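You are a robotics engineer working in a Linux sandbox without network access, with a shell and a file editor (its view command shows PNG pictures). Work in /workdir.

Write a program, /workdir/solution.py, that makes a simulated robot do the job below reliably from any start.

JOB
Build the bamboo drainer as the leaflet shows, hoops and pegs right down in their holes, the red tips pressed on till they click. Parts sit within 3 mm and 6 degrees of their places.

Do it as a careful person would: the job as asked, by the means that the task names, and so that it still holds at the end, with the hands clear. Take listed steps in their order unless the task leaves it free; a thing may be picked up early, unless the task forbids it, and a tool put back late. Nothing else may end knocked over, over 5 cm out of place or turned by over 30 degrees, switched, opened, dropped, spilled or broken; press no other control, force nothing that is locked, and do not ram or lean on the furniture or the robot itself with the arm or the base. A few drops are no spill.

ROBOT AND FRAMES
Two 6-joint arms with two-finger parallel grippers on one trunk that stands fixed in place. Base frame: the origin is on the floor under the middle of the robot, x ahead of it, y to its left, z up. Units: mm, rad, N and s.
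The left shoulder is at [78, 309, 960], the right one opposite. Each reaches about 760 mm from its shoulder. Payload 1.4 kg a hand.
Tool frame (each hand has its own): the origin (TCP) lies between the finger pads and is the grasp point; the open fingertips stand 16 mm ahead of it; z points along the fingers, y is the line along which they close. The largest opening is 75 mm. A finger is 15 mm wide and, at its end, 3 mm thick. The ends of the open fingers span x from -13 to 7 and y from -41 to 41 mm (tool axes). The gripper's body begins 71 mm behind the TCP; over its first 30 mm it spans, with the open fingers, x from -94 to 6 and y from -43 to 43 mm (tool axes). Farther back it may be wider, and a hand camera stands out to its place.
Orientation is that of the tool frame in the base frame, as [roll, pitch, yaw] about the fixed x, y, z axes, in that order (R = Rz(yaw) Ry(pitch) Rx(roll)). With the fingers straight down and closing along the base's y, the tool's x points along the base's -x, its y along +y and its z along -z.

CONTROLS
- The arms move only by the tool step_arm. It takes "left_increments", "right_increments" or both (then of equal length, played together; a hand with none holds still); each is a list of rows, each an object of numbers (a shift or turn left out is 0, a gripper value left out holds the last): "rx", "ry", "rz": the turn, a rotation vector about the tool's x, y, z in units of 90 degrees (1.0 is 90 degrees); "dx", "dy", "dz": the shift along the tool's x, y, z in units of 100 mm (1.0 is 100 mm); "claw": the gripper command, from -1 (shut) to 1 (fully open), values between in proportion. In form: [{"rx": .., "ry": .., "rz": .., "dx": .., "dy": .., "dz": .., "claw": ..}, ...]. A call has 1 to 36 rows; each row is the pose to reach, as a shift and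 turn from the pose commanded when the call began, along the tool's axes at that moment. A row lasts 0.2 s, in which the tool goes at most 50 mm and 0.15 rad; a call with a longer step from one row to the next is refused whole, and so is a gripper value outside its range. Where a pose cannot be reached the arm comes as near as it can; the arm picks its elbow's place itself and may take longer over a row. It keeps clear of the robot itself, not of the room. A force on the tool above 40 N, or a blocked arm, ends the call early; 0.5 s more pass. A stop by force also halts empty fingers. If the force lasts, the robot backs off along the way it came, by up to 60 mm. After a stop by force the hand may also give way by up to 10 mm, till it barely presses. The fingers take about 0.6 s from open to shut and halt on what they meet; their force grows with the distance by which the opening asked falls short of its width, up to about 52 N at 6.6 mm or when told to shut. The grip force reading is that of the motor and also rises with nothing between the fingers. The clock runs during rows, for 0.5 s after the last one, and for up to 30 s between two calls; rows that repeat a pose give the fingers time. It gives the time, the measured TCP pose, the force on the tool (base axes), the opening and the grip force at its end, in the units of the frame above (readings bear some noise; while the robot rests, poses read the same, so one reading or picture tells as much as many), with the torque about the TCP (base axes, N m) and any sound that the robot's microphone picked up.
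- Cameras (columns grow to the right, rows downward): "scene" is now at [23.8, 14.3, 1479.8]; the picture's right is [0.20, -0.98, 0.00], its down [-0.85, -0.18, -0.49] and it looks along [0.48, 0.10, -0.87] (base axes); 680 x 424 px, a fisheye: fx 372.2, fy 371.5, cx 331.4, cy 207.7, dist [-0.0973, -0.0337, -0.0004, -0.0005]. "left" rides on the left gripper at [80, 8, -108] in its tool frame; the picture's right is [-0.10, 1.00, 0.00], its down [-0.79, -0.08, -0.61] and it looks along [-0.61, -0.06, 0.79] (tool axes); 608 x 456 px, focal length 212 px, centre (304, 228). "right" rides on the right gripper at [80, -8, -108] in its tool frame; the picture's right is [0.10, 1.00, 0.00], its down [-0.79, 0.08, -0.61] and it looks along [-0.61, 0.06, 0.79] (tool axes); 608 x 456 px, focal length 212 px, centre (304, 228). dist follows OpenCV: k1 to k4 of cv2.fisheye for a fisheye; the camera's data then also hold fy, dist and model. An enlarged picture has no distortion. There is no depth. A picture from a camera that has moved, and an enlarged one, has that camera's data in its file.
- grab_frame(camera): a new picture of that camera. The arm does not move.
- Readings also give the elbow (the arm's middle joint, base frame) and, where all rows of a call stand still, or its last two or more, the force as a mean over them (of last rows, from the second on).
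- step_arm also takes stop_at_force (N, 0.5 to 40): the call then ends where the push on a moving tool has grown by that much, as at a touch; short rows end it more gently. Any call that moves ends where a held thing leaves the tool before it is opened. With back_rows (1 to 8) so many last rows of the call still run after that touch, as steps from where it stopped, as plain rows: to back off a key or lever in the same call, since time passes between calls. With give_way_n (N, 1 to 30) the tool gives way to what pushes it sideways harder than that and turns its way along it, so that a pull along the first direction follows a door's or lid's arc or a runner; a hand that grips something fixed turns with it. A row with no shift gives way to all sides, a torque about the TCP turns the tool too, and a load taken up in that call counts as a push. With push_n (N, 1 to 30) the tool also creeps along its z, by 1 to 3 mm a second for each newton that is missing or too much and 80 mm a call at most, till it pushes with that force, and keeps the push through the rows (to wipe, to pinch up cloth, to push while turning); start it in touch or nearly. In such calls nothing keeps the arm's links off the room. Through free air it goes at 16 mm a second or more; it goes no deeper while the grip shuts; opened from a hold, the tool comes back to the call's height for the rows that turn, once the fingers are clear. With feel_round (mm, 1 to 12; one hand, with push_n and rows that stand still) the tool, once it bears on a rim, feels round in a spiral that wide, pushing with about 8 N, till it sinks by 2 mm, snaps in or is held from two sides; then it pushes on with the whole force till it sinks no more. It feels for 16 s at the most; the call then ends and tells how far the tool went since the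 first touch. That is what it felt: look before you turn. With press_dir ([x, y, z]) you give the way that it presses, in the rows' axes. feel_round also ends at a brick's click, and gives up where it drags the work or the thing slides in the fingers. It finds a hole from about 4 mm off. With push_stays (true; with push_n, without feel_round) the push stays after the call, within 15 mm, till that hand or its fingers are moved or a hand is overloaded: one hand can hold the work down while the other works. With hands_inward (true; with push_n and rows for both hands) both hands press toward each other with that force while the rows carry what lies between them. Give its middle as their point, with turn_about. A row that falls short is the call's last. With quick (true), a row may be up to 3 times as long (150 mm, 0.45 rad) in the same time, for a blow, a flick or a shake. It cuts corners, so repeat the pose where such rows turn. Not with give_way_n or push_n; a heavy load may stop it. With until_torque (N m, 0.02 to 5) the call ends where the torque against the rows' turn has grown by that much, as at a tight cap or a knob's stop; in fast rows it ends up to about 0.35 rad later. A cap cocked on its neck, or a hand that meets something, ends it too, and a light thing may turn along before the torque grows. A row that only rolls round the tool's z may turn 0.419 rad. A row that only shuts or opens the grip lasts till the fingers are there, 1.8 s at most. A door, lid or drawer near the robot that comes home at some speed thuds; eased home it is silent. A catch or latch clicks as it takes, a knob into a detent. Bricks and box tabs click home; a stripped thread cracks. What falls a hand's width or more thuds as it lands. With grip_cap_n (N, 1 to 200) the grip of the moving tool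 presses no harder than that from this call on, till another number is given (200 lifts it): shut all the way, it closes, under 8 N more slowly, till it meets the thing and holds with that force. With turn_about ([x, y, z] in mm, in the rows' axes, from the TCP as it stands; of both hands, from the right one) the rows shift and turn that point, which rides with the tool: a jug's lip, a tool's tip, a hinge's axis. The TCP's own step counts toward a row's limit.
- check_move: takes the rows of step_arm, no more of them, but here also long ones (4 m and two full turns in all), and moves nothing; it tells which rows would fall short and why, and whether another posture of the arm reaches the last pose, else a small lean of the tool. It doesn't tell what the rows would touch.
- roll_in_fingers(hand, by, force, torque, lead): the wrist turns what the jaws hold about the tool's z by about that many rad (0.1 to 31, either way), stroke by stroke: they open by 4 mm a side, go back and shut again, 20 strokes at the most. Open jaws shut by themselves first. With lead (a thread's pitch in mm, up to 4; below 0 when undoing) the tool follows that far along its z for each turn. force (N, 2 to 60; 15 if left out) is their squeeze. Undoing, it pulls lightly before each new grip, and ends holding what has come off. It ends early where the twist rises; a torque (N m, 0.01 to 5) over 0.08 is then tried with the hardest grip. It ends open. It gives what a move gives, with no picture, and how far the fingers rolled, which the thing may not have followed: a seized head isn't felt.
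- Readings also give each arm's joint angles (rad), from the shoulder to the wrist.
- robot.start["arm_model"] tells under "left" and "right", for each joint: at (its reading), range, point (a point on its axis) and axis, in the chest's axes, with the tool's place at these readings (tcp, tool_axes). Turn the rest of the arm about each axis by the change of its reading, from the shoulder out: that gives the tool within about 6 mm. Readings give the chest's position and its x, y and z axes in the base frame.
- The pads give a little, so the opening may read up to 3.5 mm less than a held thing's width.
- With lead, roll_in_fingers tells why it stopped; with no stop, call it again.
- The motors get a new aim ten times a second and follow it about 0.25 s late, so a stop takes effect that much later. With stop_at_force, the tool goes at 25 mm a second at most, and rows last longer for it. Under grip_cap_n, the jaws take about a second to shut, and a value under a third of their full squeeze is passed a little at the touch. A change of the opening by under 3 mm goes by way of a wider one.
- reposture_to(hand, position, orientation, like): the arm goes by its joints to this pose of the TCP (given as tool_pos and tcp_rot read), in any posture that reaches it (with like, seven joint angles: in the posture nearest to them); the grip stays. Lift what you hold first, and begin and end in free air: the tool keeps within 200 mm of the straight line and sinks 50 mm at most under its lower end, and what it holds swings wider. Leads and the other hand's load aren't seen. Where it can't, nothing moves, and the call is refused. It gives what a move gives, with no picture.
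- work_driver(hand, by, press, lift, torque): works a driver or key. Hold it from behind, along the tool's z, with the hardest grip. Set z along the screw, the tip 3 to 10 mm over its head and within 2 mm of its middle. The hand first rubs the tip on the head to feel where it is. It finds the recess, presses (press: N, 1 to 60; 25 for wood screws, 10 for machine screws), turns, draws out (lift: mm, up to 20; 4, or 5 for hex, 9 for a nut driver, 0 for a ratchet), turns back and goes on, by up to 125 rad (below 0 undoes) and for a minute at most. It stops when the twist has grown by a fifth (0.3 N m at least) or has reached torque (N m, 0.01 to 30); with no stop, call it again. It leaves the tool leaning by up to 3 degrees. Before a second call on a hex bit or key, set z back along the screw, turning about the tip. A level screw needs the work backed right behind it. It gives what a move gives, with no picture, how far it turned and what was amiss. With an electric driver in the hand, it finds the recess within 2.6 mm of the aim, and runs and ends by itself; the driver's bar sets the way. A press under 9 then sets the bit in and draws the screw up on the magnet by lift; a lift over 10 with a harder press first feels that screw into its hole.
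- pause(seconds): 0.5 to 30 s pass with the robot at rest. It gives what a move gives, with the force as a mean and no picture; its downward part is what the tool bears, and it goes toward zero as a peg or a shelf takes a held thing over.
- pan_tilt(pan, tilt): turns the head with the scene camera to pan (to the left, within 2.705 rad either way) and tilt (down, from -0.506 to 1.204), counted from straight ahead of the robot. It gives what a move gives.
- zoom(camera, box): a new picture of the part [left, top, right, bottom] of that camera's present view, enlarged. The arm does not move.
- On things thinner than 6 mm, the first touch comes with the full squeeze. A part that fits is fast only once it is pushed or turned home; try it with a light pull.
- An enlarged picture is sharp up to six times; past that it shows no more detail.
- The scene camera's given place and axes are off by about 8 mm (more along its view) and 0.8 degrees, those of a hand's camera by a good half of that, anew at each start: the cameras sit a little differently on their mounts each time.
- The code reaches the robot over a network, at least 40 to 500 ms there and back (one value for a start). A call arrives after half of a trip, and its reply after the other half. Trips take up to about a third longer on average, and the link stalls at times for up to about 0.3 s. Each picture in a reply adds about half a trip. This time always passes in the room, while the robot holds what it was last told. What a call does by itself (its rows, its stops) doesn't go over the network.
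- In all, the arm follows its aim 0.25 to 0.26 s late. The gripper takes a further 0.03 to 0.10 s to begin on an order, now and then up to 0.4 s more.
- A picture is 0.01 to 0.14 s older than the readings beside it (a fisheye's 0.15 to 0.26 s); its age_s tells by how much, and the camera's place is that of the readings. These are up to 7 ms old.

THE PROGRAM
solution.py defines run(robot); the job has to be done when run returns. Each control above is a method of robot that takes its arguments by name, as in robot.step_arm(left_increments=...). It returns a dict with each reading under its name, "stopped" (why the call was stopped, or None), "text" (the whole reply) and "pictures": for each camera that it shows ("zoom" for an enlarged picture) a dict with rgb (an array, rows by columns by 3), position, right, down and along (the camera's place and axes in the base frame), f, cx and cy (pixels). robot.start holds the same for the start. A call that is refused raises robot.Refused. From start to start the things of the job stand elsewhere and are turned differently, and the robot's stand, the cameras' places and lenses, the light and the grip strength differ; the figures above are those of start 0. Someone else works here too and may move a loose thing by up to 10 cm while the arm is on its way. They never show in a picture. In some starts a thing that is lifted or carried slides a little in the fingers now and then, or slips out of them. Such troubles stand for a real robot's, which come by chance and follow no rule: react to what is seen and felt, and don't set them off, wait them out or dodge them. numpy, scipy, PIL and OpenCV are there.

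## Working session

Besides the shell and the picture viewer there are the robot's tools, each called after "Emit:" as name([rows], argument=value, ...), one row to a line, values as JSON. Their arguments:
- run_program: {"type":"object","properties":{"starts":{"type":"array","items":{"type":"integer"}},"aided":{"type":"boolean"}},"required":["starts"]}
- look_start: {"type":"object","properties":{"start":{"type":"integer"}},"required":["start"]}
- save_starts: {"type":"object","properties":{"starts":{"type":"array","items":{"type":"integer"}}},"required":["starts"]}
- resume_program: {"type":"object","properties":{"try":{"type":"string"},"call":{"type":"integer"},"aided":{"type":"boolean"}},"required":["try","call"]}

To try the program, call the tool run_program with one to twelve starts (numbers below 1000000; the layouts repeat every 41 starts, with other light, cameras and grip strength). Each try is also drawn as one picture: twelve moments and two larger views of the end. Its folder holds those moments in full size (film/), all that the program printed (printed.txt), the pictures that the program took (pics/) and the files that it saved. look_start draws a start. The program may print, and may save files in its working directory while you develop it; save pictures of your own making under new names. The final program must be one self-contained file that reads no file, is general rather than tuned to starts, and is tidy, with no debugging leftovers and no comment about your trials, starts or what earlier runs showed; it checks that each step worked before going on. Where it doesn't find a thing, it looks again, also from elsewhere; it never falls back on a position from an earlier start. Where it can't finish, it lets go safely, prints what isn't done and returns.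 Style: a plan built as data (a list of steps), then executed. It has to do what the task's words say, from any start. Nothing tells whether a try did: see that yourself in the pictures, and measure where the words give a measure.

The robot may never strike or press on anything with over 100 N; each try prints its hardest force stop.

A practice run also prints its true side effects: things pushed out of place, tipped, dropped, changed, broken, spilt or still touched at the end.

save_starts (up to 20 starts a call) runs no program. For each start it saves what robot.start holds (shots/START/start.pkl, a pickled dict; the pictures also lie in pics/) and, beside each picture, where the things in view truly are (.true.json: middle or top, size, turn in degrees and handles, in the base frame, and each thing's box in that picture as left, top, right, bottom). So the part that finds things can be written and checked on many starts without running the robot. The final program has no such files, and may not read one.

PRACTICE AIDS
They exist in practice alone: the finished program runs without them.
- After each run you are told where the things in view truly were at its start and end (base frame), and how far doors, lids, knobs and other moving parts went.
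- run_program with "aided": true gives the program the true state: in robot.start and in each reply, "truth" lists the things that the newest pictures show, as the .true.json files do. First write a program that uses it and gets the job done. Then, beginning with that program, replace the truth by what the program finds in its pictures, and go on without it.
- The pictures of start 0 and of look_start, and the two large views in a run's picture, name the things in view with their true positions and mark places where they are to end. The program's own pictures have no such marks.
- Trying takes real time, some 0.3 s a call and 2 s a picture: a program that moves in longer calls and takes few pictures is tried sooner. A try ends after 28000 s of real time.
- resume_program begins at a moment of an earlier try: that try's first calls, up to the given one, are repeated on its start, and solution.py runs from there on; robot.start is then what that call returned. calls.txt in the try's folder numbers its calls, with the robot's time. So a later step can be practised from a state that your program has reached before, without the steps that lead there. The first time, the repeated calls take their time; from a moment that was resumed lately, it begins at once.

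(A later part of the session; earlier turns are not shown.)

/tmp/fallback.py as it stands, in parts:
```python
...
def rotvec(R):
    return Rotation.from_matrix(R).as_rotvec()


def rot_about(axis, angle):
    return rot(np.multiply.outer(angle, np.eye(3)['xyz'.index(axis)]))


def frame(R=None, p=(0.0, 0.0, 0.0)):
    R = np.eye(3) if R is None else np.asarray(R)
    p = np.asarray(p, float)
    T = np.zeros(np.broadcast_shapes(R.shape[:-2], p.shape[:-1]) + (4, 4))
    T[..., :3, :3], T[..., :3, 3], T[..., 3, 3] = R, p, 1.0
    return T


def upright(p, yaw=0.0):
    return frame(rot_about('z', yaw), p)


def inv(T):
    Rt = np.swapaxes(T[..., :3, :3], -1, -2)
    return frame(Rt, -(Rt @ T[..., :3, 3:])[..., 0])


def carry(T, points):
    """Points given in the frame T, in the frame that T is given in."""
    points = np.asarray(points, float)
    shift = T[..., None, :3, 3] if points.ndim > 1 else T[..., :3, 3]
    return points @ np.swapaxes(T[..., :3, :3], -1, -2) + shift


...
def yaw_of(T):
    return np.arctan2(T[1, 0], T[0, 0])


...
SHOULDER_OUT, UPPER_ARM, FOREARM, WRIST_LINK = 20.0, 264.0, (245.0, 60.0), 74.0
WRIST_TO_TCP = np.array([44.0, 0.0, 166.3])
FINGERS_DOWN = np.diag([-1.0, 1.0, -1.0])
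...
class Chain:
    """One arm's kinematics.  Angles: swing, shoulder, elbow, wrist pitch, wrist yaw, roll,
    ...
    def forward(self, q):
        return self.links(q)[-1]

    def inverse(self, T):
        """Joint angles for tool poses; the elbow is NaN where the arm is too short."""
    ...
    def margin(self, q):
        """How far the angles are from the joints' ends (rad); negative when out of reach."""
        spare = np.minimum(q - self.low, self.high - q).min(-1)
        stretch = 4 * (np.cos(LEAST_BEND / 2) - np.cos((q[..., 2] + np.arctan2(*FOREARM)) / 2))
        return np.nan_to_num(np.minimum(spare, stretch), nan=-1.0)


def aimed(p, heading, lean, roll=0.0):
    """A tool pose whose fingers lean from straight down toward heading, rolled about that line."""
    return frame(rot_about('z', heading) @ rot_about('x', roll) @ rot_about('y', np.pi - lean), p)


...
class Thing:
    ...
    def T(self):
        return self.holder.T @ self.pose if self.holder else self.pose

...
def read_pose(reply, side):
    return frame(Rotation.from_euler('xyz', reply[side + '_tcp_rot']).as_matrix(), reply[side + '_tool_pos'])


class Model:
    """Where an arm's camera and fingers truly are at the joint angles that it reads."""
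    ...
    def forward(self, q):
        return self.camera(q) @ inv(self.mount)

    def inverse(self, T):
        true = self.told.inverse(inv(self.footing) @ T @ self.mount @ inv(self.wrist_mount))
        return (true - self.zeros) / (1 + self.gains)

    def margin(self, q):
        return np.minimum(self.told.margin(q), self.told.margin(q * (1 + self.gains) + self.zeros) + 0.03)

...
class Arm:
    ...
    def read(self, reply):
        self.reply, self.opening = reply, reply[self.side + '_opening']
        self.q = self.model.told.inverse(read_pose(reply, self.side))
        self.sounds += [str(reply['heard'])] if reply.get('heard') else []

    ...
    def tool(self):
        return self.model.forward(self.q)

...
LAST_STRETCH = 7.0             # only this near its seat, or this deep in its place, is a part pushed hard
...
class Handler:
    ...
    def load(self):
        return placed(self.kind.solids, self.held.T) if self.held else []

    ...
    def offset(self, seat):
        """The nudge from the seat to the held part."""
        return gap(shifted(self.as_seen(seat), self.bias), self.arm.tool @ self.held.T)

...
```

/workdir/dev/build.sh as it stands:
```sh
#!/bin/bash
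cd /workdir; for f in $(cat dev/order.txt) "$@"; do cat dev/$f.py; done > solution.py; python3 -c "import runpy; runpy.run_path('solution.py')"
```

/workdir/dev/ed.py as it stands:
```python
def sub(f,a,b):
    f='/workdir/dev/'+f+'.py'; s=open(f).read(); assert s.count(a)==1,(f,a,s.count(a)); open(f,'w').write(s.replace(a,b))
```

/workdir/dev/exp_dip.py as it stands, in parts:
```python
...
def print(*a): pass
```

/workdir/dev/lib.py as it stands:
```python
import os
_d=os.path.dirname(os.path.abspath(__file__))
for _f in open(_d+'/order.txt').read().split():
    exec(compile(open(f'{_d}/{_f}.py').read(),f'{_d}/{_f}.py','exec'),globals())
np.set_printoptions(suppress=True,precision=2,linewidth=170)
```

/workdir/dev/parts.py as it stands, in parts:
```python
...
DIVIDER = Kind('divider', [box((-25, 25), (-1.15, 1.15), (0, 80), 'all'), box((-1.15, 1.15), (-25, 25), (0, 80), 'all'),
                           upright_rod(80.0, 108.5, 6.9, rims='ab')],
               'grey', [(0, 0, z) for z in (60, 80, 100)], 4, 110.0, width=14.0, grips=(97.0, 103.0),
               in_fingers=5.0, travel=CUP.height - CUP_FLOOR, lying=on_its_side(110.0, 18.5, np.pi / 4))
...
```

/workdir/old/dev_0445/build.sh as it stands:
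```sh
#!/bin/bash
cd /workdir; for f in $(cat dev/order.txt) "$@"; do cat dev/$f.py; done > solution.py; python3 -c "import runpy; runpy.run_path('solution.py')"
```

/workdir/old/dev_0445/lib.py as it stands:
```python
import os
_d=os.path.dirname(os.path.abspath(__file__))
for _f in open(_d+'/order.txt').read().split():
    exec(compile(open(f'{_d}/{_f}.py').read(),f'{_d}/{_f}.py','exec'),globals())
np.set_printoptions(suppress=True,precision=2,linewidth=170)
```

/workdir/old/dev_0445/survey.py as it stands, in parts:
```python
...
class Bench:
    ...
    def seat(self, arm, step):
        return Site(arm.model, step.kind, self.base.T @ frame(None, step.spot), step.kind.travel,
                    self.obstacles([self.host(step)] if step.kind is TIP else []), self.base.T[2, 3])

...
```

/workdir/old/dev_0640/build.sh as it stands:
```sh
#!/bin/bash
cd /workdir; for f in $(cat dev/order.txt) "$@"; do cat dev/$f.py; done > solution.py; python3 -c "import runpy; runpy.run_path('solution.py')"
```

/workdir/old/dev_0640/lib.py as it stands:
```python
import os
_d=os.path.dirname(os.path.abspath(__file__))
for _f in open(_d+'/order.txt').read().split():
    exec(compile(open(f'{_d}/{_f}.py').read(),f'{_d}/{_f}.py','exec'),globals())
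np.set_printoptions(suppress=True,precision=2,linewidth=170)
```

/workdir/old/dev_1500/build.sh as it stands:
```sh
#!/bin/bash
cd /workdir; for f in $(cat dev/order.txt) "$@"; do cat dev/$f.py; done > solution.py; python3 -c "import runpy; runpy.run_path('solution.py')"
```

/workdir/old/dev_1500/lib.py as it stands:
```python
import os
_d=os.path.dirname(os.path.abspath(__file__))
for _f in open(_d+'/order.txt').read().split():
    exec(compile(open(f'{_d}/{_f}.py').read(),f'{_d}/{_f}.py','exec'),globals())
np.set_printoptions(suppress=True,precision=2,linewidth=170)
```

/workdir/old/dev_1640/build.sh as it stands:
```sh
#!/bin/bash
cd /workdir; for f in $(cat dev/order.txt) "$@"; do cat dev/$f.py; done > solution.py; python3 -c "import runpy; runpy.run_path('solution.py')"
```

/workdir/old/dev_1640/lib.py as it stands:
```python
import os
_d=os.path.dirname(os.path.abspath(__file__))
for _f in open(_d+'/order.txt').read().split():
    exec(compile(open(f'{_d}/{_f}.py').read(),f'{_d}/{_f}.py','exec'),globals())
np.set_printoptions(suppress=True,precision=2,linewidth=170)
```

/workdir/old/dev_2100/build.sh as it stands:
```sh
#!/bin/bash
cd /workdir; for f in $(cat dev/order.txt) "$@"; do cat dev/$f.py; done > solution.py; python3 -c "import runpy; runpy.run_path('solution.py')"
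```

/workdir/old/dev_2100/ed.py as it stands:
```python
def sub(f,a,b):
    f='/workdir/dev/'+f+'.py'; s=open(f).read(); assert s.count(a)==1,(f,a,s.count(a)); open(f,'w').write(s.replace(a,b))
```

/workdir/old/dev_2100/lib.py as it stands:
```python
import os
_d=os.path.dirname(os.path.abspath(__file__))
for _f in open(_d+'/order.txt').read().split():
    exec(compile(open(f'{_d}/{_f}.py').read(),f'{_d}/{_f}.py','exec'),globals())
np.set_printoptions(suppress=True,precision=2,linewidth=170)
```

```bash
cd /workdir; cat > dev/sat.py <<'E'
import sys,glob,pickle,os; sys.path.insert(0,'dev')
from lib import *
def ext(T,root):
    R=T[:3,:3]; w=T[:3,3]-R@WRIST_TO_TCP-root; sw=np.arctan2(w[1],w[0]); M=rot_about('z',-sw)@R@FINGERS_DOWN; p=np.arctan2(M[0,2],M[2,2])
    o=np.hypot(w[0],w[1])+WRIST_LINK*np.sin(p)-SHOULDER_OUT; r=w[2]+WRIST_LINK*np.cos(p); return np.hypot(o,r)
out={}
for d in sorted(glob.glob('runs/0[2-4][0-9]_*')):
    if d<'runs/028' or not os.path.exists(d+'/log.pkl'): continue
    P=pickle.load(open(d+'/log.pkl','rb')); log,notes=P['log'],P['notes']; start=log[0][2]
    if 'truth' not in start or 'arm_model' not in start: continue
    meta={p['n']:(i,kw.get('camera')) for i,(n,kw,r) in enumerate(log) for c,p in r.get('pictures',{}).items() if 'n' in p}
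    ctx={x[2]:x[4] for x in notes if x[1]=='ctx'}
    rows=[]
    for x in notes:
        if x[1]!='fit' or x[2] not in ctx or x[4]<0.6 or len(x[3])<80: continue
        i,side=meta[x[2]]
        if side=='scene': continue
        b=next((y for y in log[i][2].get('truth',[]) if y['name']=='drainer base'),None)
        if b is None: continue
        c=np.array(b['centre'])+[0,0,7]
        if np.linalg.norm(x[5][:3,3]-c)>35 or x[5][2,2]<0.99: continue
        dy=(yaw_of(x[5])-np.radians(b['yaw'])+np.pi/2)%np.pi-np.pi/2
        if abs(dy)>0.08: continue
        BT=upright(c,yaw_of(x[5])-dy); tool=ctx[x[2]]
        r=next(log[j][2] for j in range(i,0,-1) if side+'_joint angles' in log[j][2]); rd=read_pose(r,side)
        root=Chain(start['arm_model'][side],np.array(start['chest position'])).root
        true=BT@inv(x[5])@tool
        rows.append((side=='left',i,ext(true,root),ext(rd,root),ext(tool,root),ext(frame(tool[:3,:3],rd[:3,3]),root),*(true[:3,3]-rd[:3,3]),*(tool[:3,3]-true[:3,3]),*np.degrees(rotvec(true[:3,:3]@rd[:3,:3].T))))
    if rows: out[d]=np.array(rows)
pickle.dump(out,open('/tmp/sat.pkl','wb'))
for d,a in out.items():
    for s in (1,0):
        b=a[a[:,0]==s]
        if len(b)<4: continue
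        lo=b[b[:,2]<500]
        if len(lo)<2: lo=b
        print(d[5:],'LR'[1-s],len(b),'maxtrue %.0f maxread %.0f'%(b[:,2].max(),b[:,3].max()),'| minus true: read %.0f model %.0f mixed %.0f'%tuple(np.median(lo[:,3:6]-lo[:,2:3],0)),'tcp',np.median(lo[:,6:9],0).round(0),'bench',np.median(lo[:,9:12],0).round(0),'rot',np.median(lo[:,12:15],0).round(0))
E
time python3 dev/sat.py | cut -c1-170 | tail -80
```

```text
035_start130 R 28 maxtrue 518 maxread 510 | minus true: read -10 model 1 mixed 4 tcp [ 4. -6. -5.] bench [-3.  2.  7.] rot [-4.  2.  1.]
035_start140 L 20 maxtrue 507 maxread 510 | minus true: read 5 model -4 mixed -2 tcp [-1. -2.  2.] bench [-4.  2.  2.] rot [-0. -2.  1.]
035_start140 R 23 maxtrue 510 maxread 504 | minus true: read -4 model -3 mixed 1 tcp [ 1. -3. -2.] bench [-4.  4.  1.] rot [1. 2. 1.]
035_start219 L 20 maxtrue 511 maxread 509 | minus true: read -1 model 3 mixed -0 tcp [ 0. -1. -0.] bench [ 5.  3. -1.] rot [ 1. -0.  2.]
035_start219 R 34 maxtrue 506 maxread 508 | minus true: read 5 model 7 mixed -0 tcp [0. 0. 2.] bench [ 5.  4. -1.] rot [-1. -2.  1.]
035_start61 L 20 maxtrue 497 maxread 510 | minus true: read 13 model 1 mixed 2 tcp [-6. -5.  8.] bench [-7. -7.  9.] rot [-1. -3.  2.]
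035_start61 R 25 maxtrue 499 maxread 508 | minus true: read 8 model -5 mixed -1 tcp [-1.  3.  5.] bench [-8. -4.  7.] rot [-1. -3.  1.]
035_start62 L 21 maxtrue 508 maxread 505 | minus true: read -1 model -6 mixed 0 tcp [ 2. -0. -0.] bench [-6.  8.  4.] rot [ 2. -2. -0.]
035_start62 R 32 maxtrue 511 maxread 509 | minus true: read -3 model 0 mixed 1 tcp [ 0. -1. -3.] bench [-7.  8.  4.] rot [-2. -0.  1.]
035_start63 L 26 maxtrue 511 maxread 509 | minus true: read -4 model 6 mixed 2 tcp [ 2.  4. -2.] bench [6. 1. 5.] rot [ 1.  1. -0.]
035_start63 R 28 maxtrue 505 maxread 503 | minus true: read -2 model 8 mixed 1 tcp [ 3. -7. -1.] bench [5. 3. 4.] rot [ 0.  2. -5.]
035_start64 L 23 maxtrue 511 maxread 504 | minus true: read -9 model 6 mixed 2 tcp [ 3.  7. -3.] bench [ 9. 12. 10.] rot [ 3.  1. -3.]
035_start64 R 25 maxtrue 502 maxread 504 | minus true: read 2 model 17 mixed -3 tcp [2. 3. 2.] bench [10. 12. 10.] rot [-2. -3.  1.]
035_start65 L 24 maxtrue 511 maxread 506 | minus true: read -4 model -0 mixed 8 tcp [ 3. 10. -3.] bench [-1. -3. -5.] rot [3. 0. 1.]
035_start65 R 29 maxtrue 506 maxread 508 | minus true: read 1 model -6 mixed -2 tcp [-0.  2.  0.] bench [-2. -3. -5.] rot [-1. -1. -1.]
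035_start66 L 20 maxtrue 510 maxread 509 | minus true: read -1 model -0 mixed -1 tcp [ 1.  1. -1.] bench [-7. -6.  6.] rot [ 1. -1. -1.]
035_start66 R 27 maxtrue 515 maxread 506 | minus true: read -14 model -4 mixed 10 tcp [  2. -14.  -9.] bench [-5. -3.  6.] rot [-2.  6. -5.]
035_start67 L 26 maxtrue 513 maxread 509 | minus true: read -3 model -3 mixed 3 tcp [-1.  4. -2.] bench [-5.  5.  7.] rot [ 1.  0. -3.]
035_start67 R 22 maxtrue 509 maxread 509 | minus true: read 1 model -0 mixed -1 tcp [-0.  1.  1.] bench [-6.  6.  5.] rot [ 0. -0. -2.]
035_start68 L 21 maxtrue 508 maxread 508 | minus true: read 0 model -3 mixed 4 tcp [ 1.  5. -5.] bench [-2.  1. -5.] rot [ 1.  1. -0.]
035_start68 R 31 maxtrue 505 maxread 508 | minus true: read 5 model -2 mixed -1 tcp [-1.  1.  1.] bench [-2.  2. -5.] rot [-1. -2.  1.]
035_start69 L 20 maxtrue 508 maxread 510 | minus true: read 1 model -6 mixed -1 tcp [-0. -1.  1.] bench [-2. 12.  4.] rot [ 0. -1.  0.]
035_start69 R 25 maxtrue 495 maxread 507 | minus true: read 11 model 8 mixed -2 tcp [-4.  5.  6.] bench [-1. 13.  3.] rot [ 2. -3. -3.]
036_start130 L 16 maxtrue 498 maxread 510 | minus true: read 12 model 2 mixed -1 tcp [-2. -5.  1.] bench [-2. -1.  7.] rot [ 1. -4. -3.]
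036_start135 L 12 maxtrue 512 maxread 509 | minus true: read -2 model 5 mixed 3 tcp [ 2.  6. -7.] bench [11.  4.  1.] rot [ 2.  0. -1.]
036_start65 L 16 maxtrue 511 maxread 507 | minus true: read -3 model 0 mixed 8 tcp [ 4. 11. -3.] bench [-2. -4. -5.] rot [3. 0. 1.]
036_start67 L 17 maxtrue 510 maxread 507 | minus true: read -2 model -2 mixed 4 tcp [-1.  3. -2.] bench [-5.  6.  7.] rot [ 1.  0. -4.]
036_start69 L 18 maxtrue 507 maxread 510 | minus true: read 3 model -6 mixed 2 tcp [-1.  1.  2.] bench [-1. 13.  2.] rot [-0. -1.  0.]
036_start91 L 15 maxtrue 504 maxread 505 | minus true: read 3 model -1 mixed -1 tcp [-1. -3. -3.] bench [2. 8. 8.] rot [-0. -1. -0.]
037_start151 L 19 maxtrue 505 maxread 507 | minus true: read 2 model -1 mixed -1 tcp [ 0. -0.  1.] bench [  9.   4. -17.] rot [ 0. -1.  0.]
037_start151 R 24 maxtrue 496 maxread 508 | minus true: read 10 model 3 mixed -4 tcp [-3.  6.  6.] bench [ 10.   4. -17.] rot [ 2. -3. -3.]
037_start176 L 19 maxtrue 509 maxread 506 | minus true: read -1 model 1 mixed 3 tcp [ 2.  3. -4.] bench [2. 4. 3.] rot [ 1.  0. -1.]
037_start176 R 29 maxtrue 508 maxread 508 | minus true: read 0 model 4 mixed 3 tcp [-1. -6. -2.] bench [1. 5. 4.] rot [ 2.  2. -3.]
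037_start206 L 23 maxtrue 499 maxread 507 | minus true: read 8 model 2 mixed 0 tcp [-1. -2.  2.] bench [-6. -7.  4.] rot [-2. -1. -2.]
037_start206 R 34 maxtrue 509 maxread 509 | minus true: read 0 model -6 mixed 4 tcp [-0. -4. -4.] bench [-5. -6.  4.] rot [-1.  1. -0.]
037_start208 L 25 maxtrue 514 maxread 508 | minus true: read -9 model 14 mixed 7 tcp [-0.  8. -6.] bench [16.  1.  0.] rot [3. 2. 2.]
037_start208 R 25 maxtrue 503 maxread 505 | minus true: read 2 model 12 mixed 3 tcp [-2.  1. -4.] bench [16.  1. -1.] rot [1. 1. 1.]
037_start210 L 22 maxtrue 501 maxread 507 | minus true: read 1 model 1 mixed 2 tcp [-1. -0. -2.] bench [-7. -6.  3.] rot [-1.  0.  0.]
037_start210 R 28 maxtrue 510 maxread 508 | minus true: read -1 model -7 mixed -3 tcp [2. 2. 0.] bench [-6. -6.  4.] rot [-2. -2.  2.]
037_start212 L 29 maxtrue 499 maxread 509 | minus true: read 10 model 7 mixed -1 tcp [-3. -8.  2.] bench [  1. -10.   6.] rot [ 1. -4. -3.]
037_start212 R 25 maxtrue 514 maxread 504 | minus true: read -10 model -2 mixed 4 tcp [ 3. -6. -5.] bench [-3. -7.  6.] rot [-4.  2.  1.]
037_start214 L 19 maxtrue 502 maxread 505 | minus true: read 3 model -11 mixed 0 tcp [-1. -3. -2.] bench [-19.   6.  12.] rot [-0. -1. -0.]
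037_start214 R 28 maxtrue 506 maxread 506 | minus true: read -2 model -8 mixed -1 tcp [ 2. -5. -0.] bench [-21.   7.  12.] rot [ 2.  2. -3.]
037_start219 L 20 maxtrue 510 maxread 508 | minus true: read -1 model 3 mixed -1 tcp [ 0. -1. -0.] bench [ 5.  2. -2.] rot [ 1. -0.  2.]
037_start219 R 38 maxtrue 507 maxread 509 | minus true: read 4 model 6 mixed -1 tcp [ 0. -0.  2.] bench [ 5.  4. -1.] rot [-1. -2.  1.]
037_start222 L 20 maxtrue 501 maxread 506 | minus true: read 6 model 5 mixed -1 tcp [-1. -2.  1.] bench [ 1. -5.  4.] rot [-1. -2.  1.]
037_start222 R 23 maxtrue 511 maxread 504 | minus true: read -4 model -1 mixed 1 tcp [ 1. -3. -2.] bench [-2. -3.  2.] rot [0. 2. 1.]
037_start225 L 17 maxtrue 498 maxread 509 | minus true: read 12 model 5 mixed -2 tcp [-3. -5.  5.] bench [ 11.  -1. -11.] rot [ 0. -3.  1.]
037_start229 L 23 maxtrue 511 maxread 506 | minus true: read -3 model 5 mixed 8 tcp [ 3. 11. -4.] bench [ 0. -5. -0.] rot [3. 0. 1.]
037_start229 R 28 maxtrue 502 maxread 506 | minus true: read 2 model -2 mixed -0 tcp [-1.  1. -0.] bench [ 0. -5. -1.] rot [-1. -1. -1.]
037_start69 L 20 maxtrue 508 maxread 510 | minus true: read 1 model -6 mixed -1 tcp [-0. -1.  1.] bench [-2. 11.  3.] rot [ 0. -1.  0.]
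037_start69 R 25 maxtrue 499 maxread 509 | minus true: read 10 model 7 mixed -3 tcp [-3.  6.  7.] bench [-1. 13.  3.] rot [ 2. -3. -3.]
038_start225 L 23 maxtrue 496 maxread 508 | minus true: read 12 model 5 mixed -2 tcp [-3. -5.  6.] bench [ 10.  -0. -10.] rot [ 0. -3.  1.]
038_start225 R 25 maxtrue 499 maxread 508 | minus true: read 10 model 7 mixed -2 tcp [-2.  3.  5.] bench [ 13.   2. -12.] rot [-1. -3.  1.]
038_start246 L 20 maxtrue 518 maxread 507 | minus true: read -7 model 3 mixed 6 tcp [ 1.  8. -8.] bench [-2. -8.  1.] rot [-0.  4. -1.]
038_start246 R 32 maxtrue 516 maxread 508 | minus true: read -10 model -3 mixed 7 tcp [  2. -10.  -8.] bench [-2. -6.  2.] rot [-2.  4. -1.]
038_start248 L 22 maxtrue 509 maxread 508 | minus true: read -2 model -3 mixed -1 tcp [ 2.  1. -2.] bench [-3.  4.  4.] rot [ 1. -0. -1.]
038_start248 R 28 maxtrue 503 maxread 499 | minus true: read -5 model 2 mixed 3 tcp [ 3. -7. -4.] bench [-4.  5.  3.] rot [-4. -1.  3.]
038_start250 L 20 maxtrue 514 maxread 509 | minus true: read -8 model 3 mixed 4 tcp [ 2.  8. -3.] bench [ 7. -1. -7.] rot [ 3.  2. -1.]
038_start250 R 22 maxtrue 514 maxread 507 | minus true: read -11 model 1 mixed 6 tcp [  4. -10. -11.] bench [ 6. -1. -7.] rot [-5.  1.  2.]
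038_start252 L 22 maxtrue 495 maxread 504 | minus true: read 9 model 0 mixed -5 tcp [ 1. -6.  3.] bench [ 3. -1. -5.] rot [-0. -4. -5.]
038_start252 R 22 maxtrue 505 maxread 506 | minus true: read 2 model -2 mixed -2 tcp [-0.  5. -3.] bench [ 2. -1. -7.] rot [-0. -1.  2.]
038_start254 L 21 maxtrue 508 maxread 506 | minus true: read -5 model 4 mixed 6 tcp [ 4.  8. -6.] bench [ 13.   2. -11.] rot [ 3.  1. -1.]
038_start254 R 26 maxtrue 502 maxread 502 | minus true: read -0 model 7 mixed 4 tcp [ 2. -6. -2.] bench [ 12.   5. -12.] rot [-1.  1. -1.]
038_start256 L 26 maxtrue 513 maxread 505 | minus true: read -10 model -0 mixed 3 tcp [ 0.  5. -3.] bench [-1. -4. -1.] rot [2. 2. 2.]
038_start256 R 23 maxtrue 505 maxread 506 | minus true: read 3 model -3 mixed -3 tcp [-1.  5.  2.] bench [-0. -3. -2.] rot [-0. -2.  1.]
038_start257 L 19 maxtrue 500 maxread 500 | minus true: read 1 model -2 mixed 4 tcp [-1.  4. -1.] bench [-4.  3.  7.] rot [0. 0. 3.]
038_start257 R 29 maxtrue 508 maxread 504 | minus true: read -4 model 1 mixed 1 tcp [-1. -0. -3.] bench [-4.  4.  7.] rot [-3. -0. -1.]
038_start259 L 20 maxtrue 506 maxread 507 | minus true: read 3 model -6 mixed 2 tcp [-0.  1. -1.] bench [-6.  9.  7.] rot [-0. -0. -0.]
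038_start259 R 29 maxtrue 512 maxread 506 | minus true: read -7 model 4 mixed 1 tcp [ 6. -6. -3.] bench [-6. 10.  6.] rot [-4. -1.  4.]
038_start261 L 20 maxtrue 509 maxread 509 | minus true: read -0 model 4 mixed 4 tcp [-2.  3. -3.] bench [ 1. -1.  9.] rot [-0.  2.  2.]
038_start261 R 30 maxtrue 504 maxread 506 | minus true: read 1 model 2 mixed 1 tcp [-2. -2.  0.] bench [-0. -1.  8.] rot [ 1.  1. -1.]
038_start262 L 24 maxtrue 492 maxread 507 | minus true: read 18 model -1 mixed -3 tcp [ -2. -12.   2.] bench [-5. -3.  3.] rot [-2. -6.  2.]
038_start262 R 23 maxtrue 511 maxread 506 | minus true: read -4 model -4 mixed 2 tcp [ 2. -2. -2.] bench [-7. -2.  3.] rot [-1.  1.  4.]
038_start264 L 28 maxtrue 517 maxread 509 | minus true: read 2 model 2 mixed 6 tcp [-1.  4. -6.] bench [ 14.   3. -19.] rot [-0.  1.  1.]
038_start264 R 26 maxtrue 516 maxread 506 | minus true: read -14 model 6 mixed 6 tcp [ 1. -5. -7.] bench [ 13.   3. -19.] rot [-4.  3.  4.]
040_start31 L 38 maxtrue 515 maxread 508 | minus true: read -18 model -3 mixed 13 tcp [  1.  16. -21.] bench [-10.  -6.   8.] rot [6. 5. 2.]
040_start31 R 22 maxtrue 498 maxread 507 | minus true: read 10 model -9 mixed -2 tcp [-1.  5.  5.] bench [-14.  -1.   5.] rot [-0. -4.  2.]
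040_start38 L 22 maxtrue 516 maxread 509 | minus true: read -13 model 2 mixed 3 tcp [  2.   7. -12.] bench [-4. -4. 17.] rot [ 3.  3. -0.]
040_start38 R 25 maxtrue 506 maxread 510 | minus true: read 5 model -3 mixed 1 tcp [-1.  1.  1.] bench [-7. -4. 14.] rot [ 2. -1. -4.]
real	0m5.763s
user	0m5.539s
sys	0m0.252s
```

```bash
cd /workdir; cat > dev/sat2.py <<'E'
import pickle,numpy as np
out=pickle.load(open('/tmp/sat.pkl','rb'))
rows=[];names=[]
for d,a in out.items():
    for s in (1,0):
        b=a[(a[:,0]==s)&(a[:,2]<511)&(a[:,2]>470)]
        if len(b)>=3: rows.append(np.median(b[:,2:6]-b[:,3:4],0)); names.append(d[5:]+'LR'[1-s])
R=np.array(rows); y=R[:,0]; print(len(R))
for cols in ([2],[3],[2,3]):
    X=R[:,cols]; c=np.linalg.lstsq(X,y,rcond=None)[0]; e=y-X@c; print(cols,c.round(2),'sd',e.std().round(1),'mean',e.mean().round(1),'max',e.max().round(1),e.min().round(1))
for w in (0,0.3,0.4,0.5,0.6,1):
    e=y-(w*R[:,2]+(1-w)*R[:,3]); print('w',w,'sd',e.std().round(1),'mean',e.mean().round(1),e.max().round(1),e.min().round(1))
print('true max per arm >512:')
for d,a in out.items():
    for s in (1,0):
        b=a[a[:,0]==s]
        if len(b) and b[:,2].max()>512.5:
            k=b[b[:,2]>505]; 
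            print(d[5:],'LR'[1-s],'true %.0f'%b[:,2].max(),'read at it %.0f'%b[b[:,2].argmax(),3],'est max %.0f'%(b[:,3]+0.2*(b[:,4]-b[:,3])+0.55*(b[:,5]-b[:,3])).max())
E
python3 dev/sat2.py; grep -n "margin" dev/*.py | grep -v "^dev/\(cal\|bundle\|exp\|feas\|geo\|jump\)" | cut -c1-200
```

```text
172
[2] [0.61] sd 4.0 mean -0.8 max 8.6 -10.8
[3] [0.63] sd 1.9 mean -1.2 max 3.5 -7.1
[2, 3] [0.09 0.57] sd 1.9 mean -1.2 max 3.3 -7.1
w 0 sd 3.8 mean -2.0 8.4 -12.1
w 0.3 sd 3.1 mean -1.8 4.6 -10.4
w 0.4 sd 3.1 mean -1.8 5.1 -10.2
w 0.5 sd 3.3 mean -1.7 6.5 -10.8
w 0.6 sd 3.5 mean -1.7 8.0 -11.4
w 1 sd 5.0 mean -1.5 13.7 -16.4
true max per arm >512:
028_start41 L true 514 read at it 510 est max 519
028_start41 R true 516 read at it 507 est max 518
028_start44 L true 513 read at it 506 est max 520
028_start45 L true 514 read at it 507 est max 515
028_start45 R true 515 read at it 506 est max 519
028_start48 R true 517 read at it 508 est max 518
028_start59 R true 516 read at it 505 est max 519
029_start51 L true 514 read at it 506 est max 515
031_start100 R true 518 read at it 506 est max 522
031_start82 R true 516 read at it 507 est max 521
031_start85 L true 514 read at it 508 est max 518
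031_start86 L true 515 read at it 508 est max 518
031_start86 R true 518 read at it 508 est max 521
031_start89 R true 515 read at it 507 est max 516
031_start94 L true 513 read at it 509 est max 514
032_start123 R true 516 read at it 509 est max 520
033_start164 R true 515 read at it 505 est max 517
033_start23 L true 514 read at it 507 est max 515
033_start25 R true 517 read at it 508 est max 525
035_start130 R true 518 read at it 510 est max 520
035_start66 R true 515 read at it 504 est max 519
035_start67 L true 513 read at it 509 est max 512
037_start208 L true 514 read at it 507 est max 519
037_start212 R true 514 read at it 504 est max 514
038_start246 L true 518 read at it 507 est max 516
038_start246 R true 516 read at it 508 est max 518
038_start250 L true 514 read at it 509 est max 517
038_start250 R true 514 read at it 507 est max 518
038_start256 L true 513 read at it 505 est max 515
038_start264 L true 517 read at it 501 est max 510
038_start264 R true 516 read at it 506 est max 519
040_start31 L true 515 read at it 504 est max 526
040_start38 L true 516 read at it 508 est max 520
dev/arm.py:50:    def margin(self, q):
dev/arm.py:51:        return np.minimum(self.told.margin(q), self.told.margin(q * (1 + self.gains) + self.zeros) + 0.03)
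dev/arm.py:146:        if self.model.margin(q).min() < 0:
dev/arm.py:211:            self.go(way[:max(1, np.argmin(np.r_[self.model.margin(self.model.inverse(way)) >= 0, False]))], 12.0)
dev/arm.py:220:    def view(self, points, margin):
dev/arm.py:222:        seen = around(carry(inv(self.model.camera(self.q)), points), margin)
dev/core.py:122:    def margin(self, q):
dev/planner.py:51:    good = model.margin(model.inverse(poses)) > LEAST_MARGIN
dev/planner.py:84:        margin = self.model.margin(self.model.inverse(np.stack([tools, clear, backed(tools)]))).min(0)
dev/planner.py:85:        good = (margin > self.care * LEAST_MARGIN) & (lowest(self.fingers[1], tools, self.ground) > -0.5)
dev/planner.py:86:        cost = np.where(good, 0.1 / np.maximum(margin, LEAST_CARE * LEAST_MARGIN), np.inf)
dev/planner.py:103:        if self.model.margin(self.model.inverse(np.concatenate([loaded, empty]))).min() < self.care * LEAST_MARGIN:
dev/survey.py:23:def around(points, margin):
dev/survey.py:24:    """The points, each shifted by the margin along every axis, both ways."""
dev/survey.py:25:    return (np.asarray(points, float)[:, None] + margin * np.vstack([np.eye(3), -np.eye(3)])).reshape(-1, 3)
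dev/survey.py:239:    def view(self, points, margin):
dev/survey.py:241:        lens, points = self.lens, around(points, margin)
dev/why2.py:21:        if m.margin(m.inverse(tool))<0.0: continue
dev/why2.py:23:        mg=m.margin(m.inverse(np.concatenate([loaded,empty]))).min()
```

```bash
cd /workdir; cat dev/dry.py dev/fake.py | head -150
```

```text
import sys, pickle, runpy, os, numpy as np
from scipy.spatial.transform import Rotation as R
class Dry:
    class Refused(Exception): pass
    def __init__(s,n):
        s.start=pickle.load(open(f'/workdir/shots/{n}/start.pkl','rb')); s.r=dict(s.start); s.r['pictures']={}
    def step_arm(s,**kw):
        s.r=dict(s.r)
        for h in ('left','right'):
            rows=kw.get(h+'_increments')
            if rows:
                assert len(rows)<=36; row=rows[-1]; Q=R.from_euler('xyz',s.r[h+'_tcp_rot'])
                s.r[h+'_tool_pos']=list(s.r[h+'_tool_pos']+Q.apply([row.get(k,0)*100 for k in ('dx','dy','dz')]))
                s.r[h+'_tcp_rot']=list((Q*R.from_rotvec([row.get(k,0)*np.pi/2 for k in ('rx','ry','rz')])).as_euler('xyz'))
        return s.r
    def pan_tilt(s,**kw): return s.r
    pause=pan_tilt
    def grab_frame(s,camera): return {'pictures':{camera:dict(s.start['pictures'][camera])}}
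    def zoom(s,camera,box):
        W,H=(680,424) if camera=='scene' else (608,456)
        if box[0]<0 or box[1]<0 or box[2]>W or box[3]>H: print('BOX',camera,box)
        return {'pictures':{'zoom':dict(s.start['pictures'][camera])}}
os.chdir('/tmp'); runpy.run_path('/workdir/solution.py')['run'](Dry(int(sys.argv[1])))
import sys; sys.path.insert(0,'dev')
import lib
from lib import *; from logs import Log; from feas import truth
import time
class Fake:
    def __init__(s,n):
        L=Log(f'runs/014_start{n}'); s.start=L.log[0][2]; s.lens=L.pic(0); s.n=0
        s.src=[L.pic(i) for i in sorted(L.meta) if i>0 and L.log[L.meta[i][0]][1].get('camera')=='scene']; s.src.sort(key=lambda p:p['f'])
    def pan_tilt(s,**k): pass
    pause=pan_tilt
    def grab_frame(s,camera): return {'pictures':{'scene':s.lens}}
    def zoom(s,camera,box):
        s.n+=1; l=s.lens; K=np.array([[l['f'],0,l['cx']],[0,l['fy'],l['cy']],[0,0,1]]); b=np.array(box,float)
        u=cv2.fisheye.undistortPoints(np.array([[b[:2],b[2:],b[[0,3]],b[[2,1]]]]),K,np.array(l['dist']))[0]; lo,hi=u.min(0),u.max(0)
        f=680/(hi-lo).max(); cx,cy=340-(lo+hi)/2*f; R=told_pose(l)[:3,:3]; x,y,z=R.T; Ko=np.array([[f,0,cx-.5],[0,f,cy-.5],[0,0,1]]); out=np.zeros((680,680,3),np.uint8)
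        for p in s.src:
            Ks=np.array([[p['f'],0,p['cx']-.5],[0,p['f'],p['cy']-.5],[0,0,1]]); H=Ks@told_pose(p)[:3,:3].T@R@np.linalg.inv(Ko)
            out=cv2.warpPerspective(p['rgb'],H,(680,680),dst=out,flags=cv2.WARP_INVERSE_MAP|cv2.INTER_LINEAR,borderMode=cv2.BORDER_TRANSPARENT)
        return {'pictures':{'zoom':dict(rgb=out,f=f,cx=cx,cy=cy,position=l['position'],right=x,down=y,along=z)}}
_al=lib.align
def al(*a,**k):
    f=_al(*a,**k); print('%.2f'%f.support,end=' '); return f
lib.align=al
for n in map(int,sys.argv[1:]):
    r=Fake(n); b=Bench(r); t=time.time(); b.review(); print('|',r.n,'%.0fs'%(time.time()-t),end=' ');t=time.time(); b.review(); print('|',r.n,'%.0fs'%(time.time()-t))
    tb,P=truth(n); C=b.base.T@inv(tb)
    print('  ',n,' '.join('%s:%s'%(p.kind.name.split()[-1],'LOST' if (p.holder or p).pose is None else '%.1f'%min([np.linalg.norm((C@q[1])[:3,3]-p.T[:3,3]) for q in P if q[0] is p.kind])) for p in b.parts))
```

```bash
cd /workdir; cat runs/03[3-8]_*/trace.txt runs/040*/trace.txt | grep " SEEN " | sed 's/^ *[0-9]* *//' | awk '{k=$2; if($3=="hoop"||$3=="peg")k=$2" "$3; n[k]++; if($0~/None/)m[k]++} END{for(k in n)print k,n[k],m[k]+0}'; grep -l "SEEN.*\(hoop\|peg\|cup\) None" runs/03[3-8]_*/trace.txt runs/040*/trace.txt; cat runs/03[5-8]_*/trace.txt | grep -c "WHOLE True";  cat runs/03[5-8]_*/trace.txt | grep -c "WHOLE False"; grep -c "WHOLE" runs/03[5-8]_*/trace.txt | grep -v ":0" | tr '\n' ' '
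cat > dev/sat3.py <<'E'
import re
s=open('dev/sat.py').read()
s=s.replace("ext(frame(tool[:3,:3],rd[:3,3]),root),*","*[ext(frame(tool[:3,:3],carry(rd,np.array(c,float)))@frame(None,-np.array(c,float)),root) for c in CS],*").replace("out={}","out={}; CS=[(0,0,-60),(0,0,-80),(0,0,-100),(0,0,-120),(-20,0,-80),(-44,0,-80),(-44,0,-100)]").split("pickle.dump(out")[0]
exec(s)
rows=[]
for d,a in out.items():
    for sd in (1,0):
        b=a[(a[:,0]==sd)&(a[:,2]<511)&(a[:,2]>480)]
        if len(b)>=3: rows.append(np.median(b[:,2:3]-b[:,5:5+len(CS)],0))
R=np.array(rows)
for c,e in zip(CS,R.T): print(c,'sd %.1f mean %.1f max %.1f min %.1f'%(e.std(),e.mean(),e.max(),e.min()))
E
python3 dev/sat3.py
```

```text
divider 99 7
low hoop 299 0
tall hoop 384 0
short peg 208 0
cup 98 0
long peg 205 0
1
2
runs/037_start225/trace.txt:3 (0, 0, -60) sd 2.2 mean -1.4 max 5.4 min -9.2
(0, 0, -80) sd 2.0 mean -1.2 max 4.9 min -8.2
(0, 0, -100) sd 2.2 mean -1.0 max 4.3 min -7.4
(0, 0, -120) sd 2.5 mean -0.8 max 4.8 min -8.5
(-20, 0, -80) sd 1.9 mean -1.3 max 4.3 min -7.5
(-44, 0, -80) sd 1.8 mean -1.3 max 3.7 min -7.4
(-44, 0, -100) sd 2.0 mean -1.1 max 3.6 min -8.3
```

```bash
cd /workdir; cp -r dev old/dev_2230; cd dev; PYTHONPATH=. python3 - <<'E'
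from ed import sub
sub('arm', """        return np.minimum(self.told.margin(q), self.told.margin(q * (1 + self.gains) + self.zeros) + 0.03)
""", '''        """How far the arm is from its limits, as it reads and as it truly stands, which its readings do not tell."""
        true = frame(self.forward(q)[..., :3, :3], carry(self.told.forward(q), TILT_CENTRE)) @ frame(None, -TILT_CENTRE)
        return np.minimum(self.told.margin(q), self.told.margin(self.told.inverse(true)))
''')
sub('arm', """FIX_NOISE = """, """TILT_CENTRE = np.array([-44.0, 0.0, -80.0])    # the point of the tool about which it is tilted against its readings
FIX_NOISE = """)
sub('skills', """        height = self.offset(seat)[2] if found is None else found[2, 3] - seat[2, 3]
        return height < min(0.4 * self.kind.travel, LAST_STRETCH)
""", """        if found is None:
            return self.kind is DIVIDER and self.offset(seat)[2] < LAST_STRETCH    # the cup may hide it
        return found[2, 3] - seat[2, 3] < min(0.4 * self.kind.travel, LAST_STRETCH)
""")
E
cd ..; grep -n "DIVIDER" dev/parts.py | head -3; python3 - <<'E'
import sys,time,pickle; sys.path.insert(0,'dev')
from lib import *
s=pickle.load(open('shots/0/start.pkl','rb')); m=Model(s,'left')
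T=aimed(np.c_[np.random.uniform(300,800,20000),np.random.uniform(0,300,20000),np.full(20000,880)],0.0,0.3).reshape(2,10000,4,4)
t=time.time(); q=m.inverse(T); print(time.time()-t); t=time.time(); g=m.margin(q); print(time.time()-t,(g>0).mean(),np.abs(g-m.told.margin(q)).max(), g.shape)
print(m.margin(q[0,0]), m.margin(np.full(6,np.nan)))
E
cat dev/feas.py | head -60
```

```text
79:DIVIDER = Kind('divider', [box((-25, 25), (-1.15, 1.15), (0, 80), 'all'), box((-1.15, 1.15), (-25, 25), (0, 80), 'all'),
95:LOOSE_PARTS = [CUP, DIVIDER, TIP, TIP, TIP, TIP]
105:    + [Step(4, CUP, (*RING_MIDDLE, 0.0)), Step(5, DIVIDER, (*RING_MIDDLE, CUP_FLOOR))]
0.01044011116027832
0.05292987823486328 0.53155 3.419486915845482e-14 (2, 10000)
-1.0 -1.0
import sys; sys.path.insert(0,'dev')
from lib import *; import pickle, json, time
NAMES={'tall plate hoop':TALL_HOOP,'low plate hoop':LOW_HOOP,'cutlery cup':CUP,'cup divider':DIVIDER,'long cup peg':LONG_PEG,'short cup peg':SHORT_PEG,'peg tip':TIP}
def truth(s):
    th=json.load(open(f'shots/{s}/pics/000_scene.true.json'))['things']; P=[]; base=None
    for c in ('left','right'):
        for t in json.load(open(f'shots/{s}/pics/000_{c}.true.json'))['things']:
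            if not any(t['centre']==u['centre'] for u in th): th.append(t)
    for t in th:
        if t['name']=='drainer base': base=upright(t['centre'][:2]+[765],np.radians(t['yaw']))
        elif t['name'] in NAMES: P.append([NAMES[t['name']],upright(t['centre'][:2]+[t['foot_top_z'][0]],np.radians(t['yaw'])),False])
    return base,P
class M(Chain):
    def __init__(s,st,h):
        super().__init__(st['arm_model'][h],np.array([0,0,960.])); s.mount=inv(frame(Rotation.from_euler('xyz',st[h+'_tcp_rot']).as_matrix(),st[h+'_tool_pos']))@told_pose(st['pictures'][h]); s.shell=PALM+[camera_housing(s.mount)]
if __name__=='__main__':
  for s in map(int,sys.argv[1:]):
    t0=time.time(); st=pickle.load(open(f'shots/{s}/start.pkl','rb')); base,P=truth(s); out=[]; ms={h:M(st,h) for h in ('left','right')}
    for stage in [[x for x in LEAFLET if x.number==n] for n in range(2,9)]:
        kind=stage[0].kind; m=ms['left' if kind in (TALL_HOOP,LOW_HOOP,CUP,DIVIDER) else 'right']
        for step in sorted(stage,key=lambda x:-np.linalg.norm(carry(base,x.spot)[:2]-m.root[:2])):
            C=[p for p in P if p[0] is kind and not p[2]]
            if not C: out.append('missing'); continue
            ob=lambda ex:[Body([RING],base)]+[Body(p[0].solids,p[1]) for p in P if p is not ex]
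            B=base@frame(None,step.spot)
            g=cheapest_grasp([Site(m,kind,p[1],max(760-p[1][2,3],0),ob(p),760) for p in C],Site(m,kind,B,kind.travel,ob(next((p for p in P if kind is TIP and np.linalg.norm(p[1][:2,3]-B[:2,3])<3),None)),765))
            if g is None: out.append(kind.name+':NONE'); p=C[0]
            else: p=C[g[0]]; out.append('%.0f/%.1f'%(np.degrees(np.arccos(min(1,-g[2][2,2]))),g[3]))
            p[1]=B; p[2]=True
    print(s,' '.join(out),'%.0fs'%(time.time()-t0),flush=True)
```

```bash
cd /workdir; bash dev/build.sh rec dbg; ls runs | sed 's/.*start//' | sort -n | uniq | tr '\n' ' '
```

```text
0 1 2 3 4 5 6 7 8 9 10 11 12 13 14 15 16 17 18 19 20 21 22 23 24 25 26 27 28 29 30 31 32 33 34 35 36 37 38 39 40 41 42 43 44 45 46 47 48 49 50 51 52 53 54 55 56 57 58 59 61 62 63 64 65 66 67 68 69 82 85 86 87 89 91 94 96 98 99 100 101 123 130 135 140 151 164 176 178 206 208 210 212 214 219 222 225 229 246 248 250 252 254 256 257 259 261 262 264 
```

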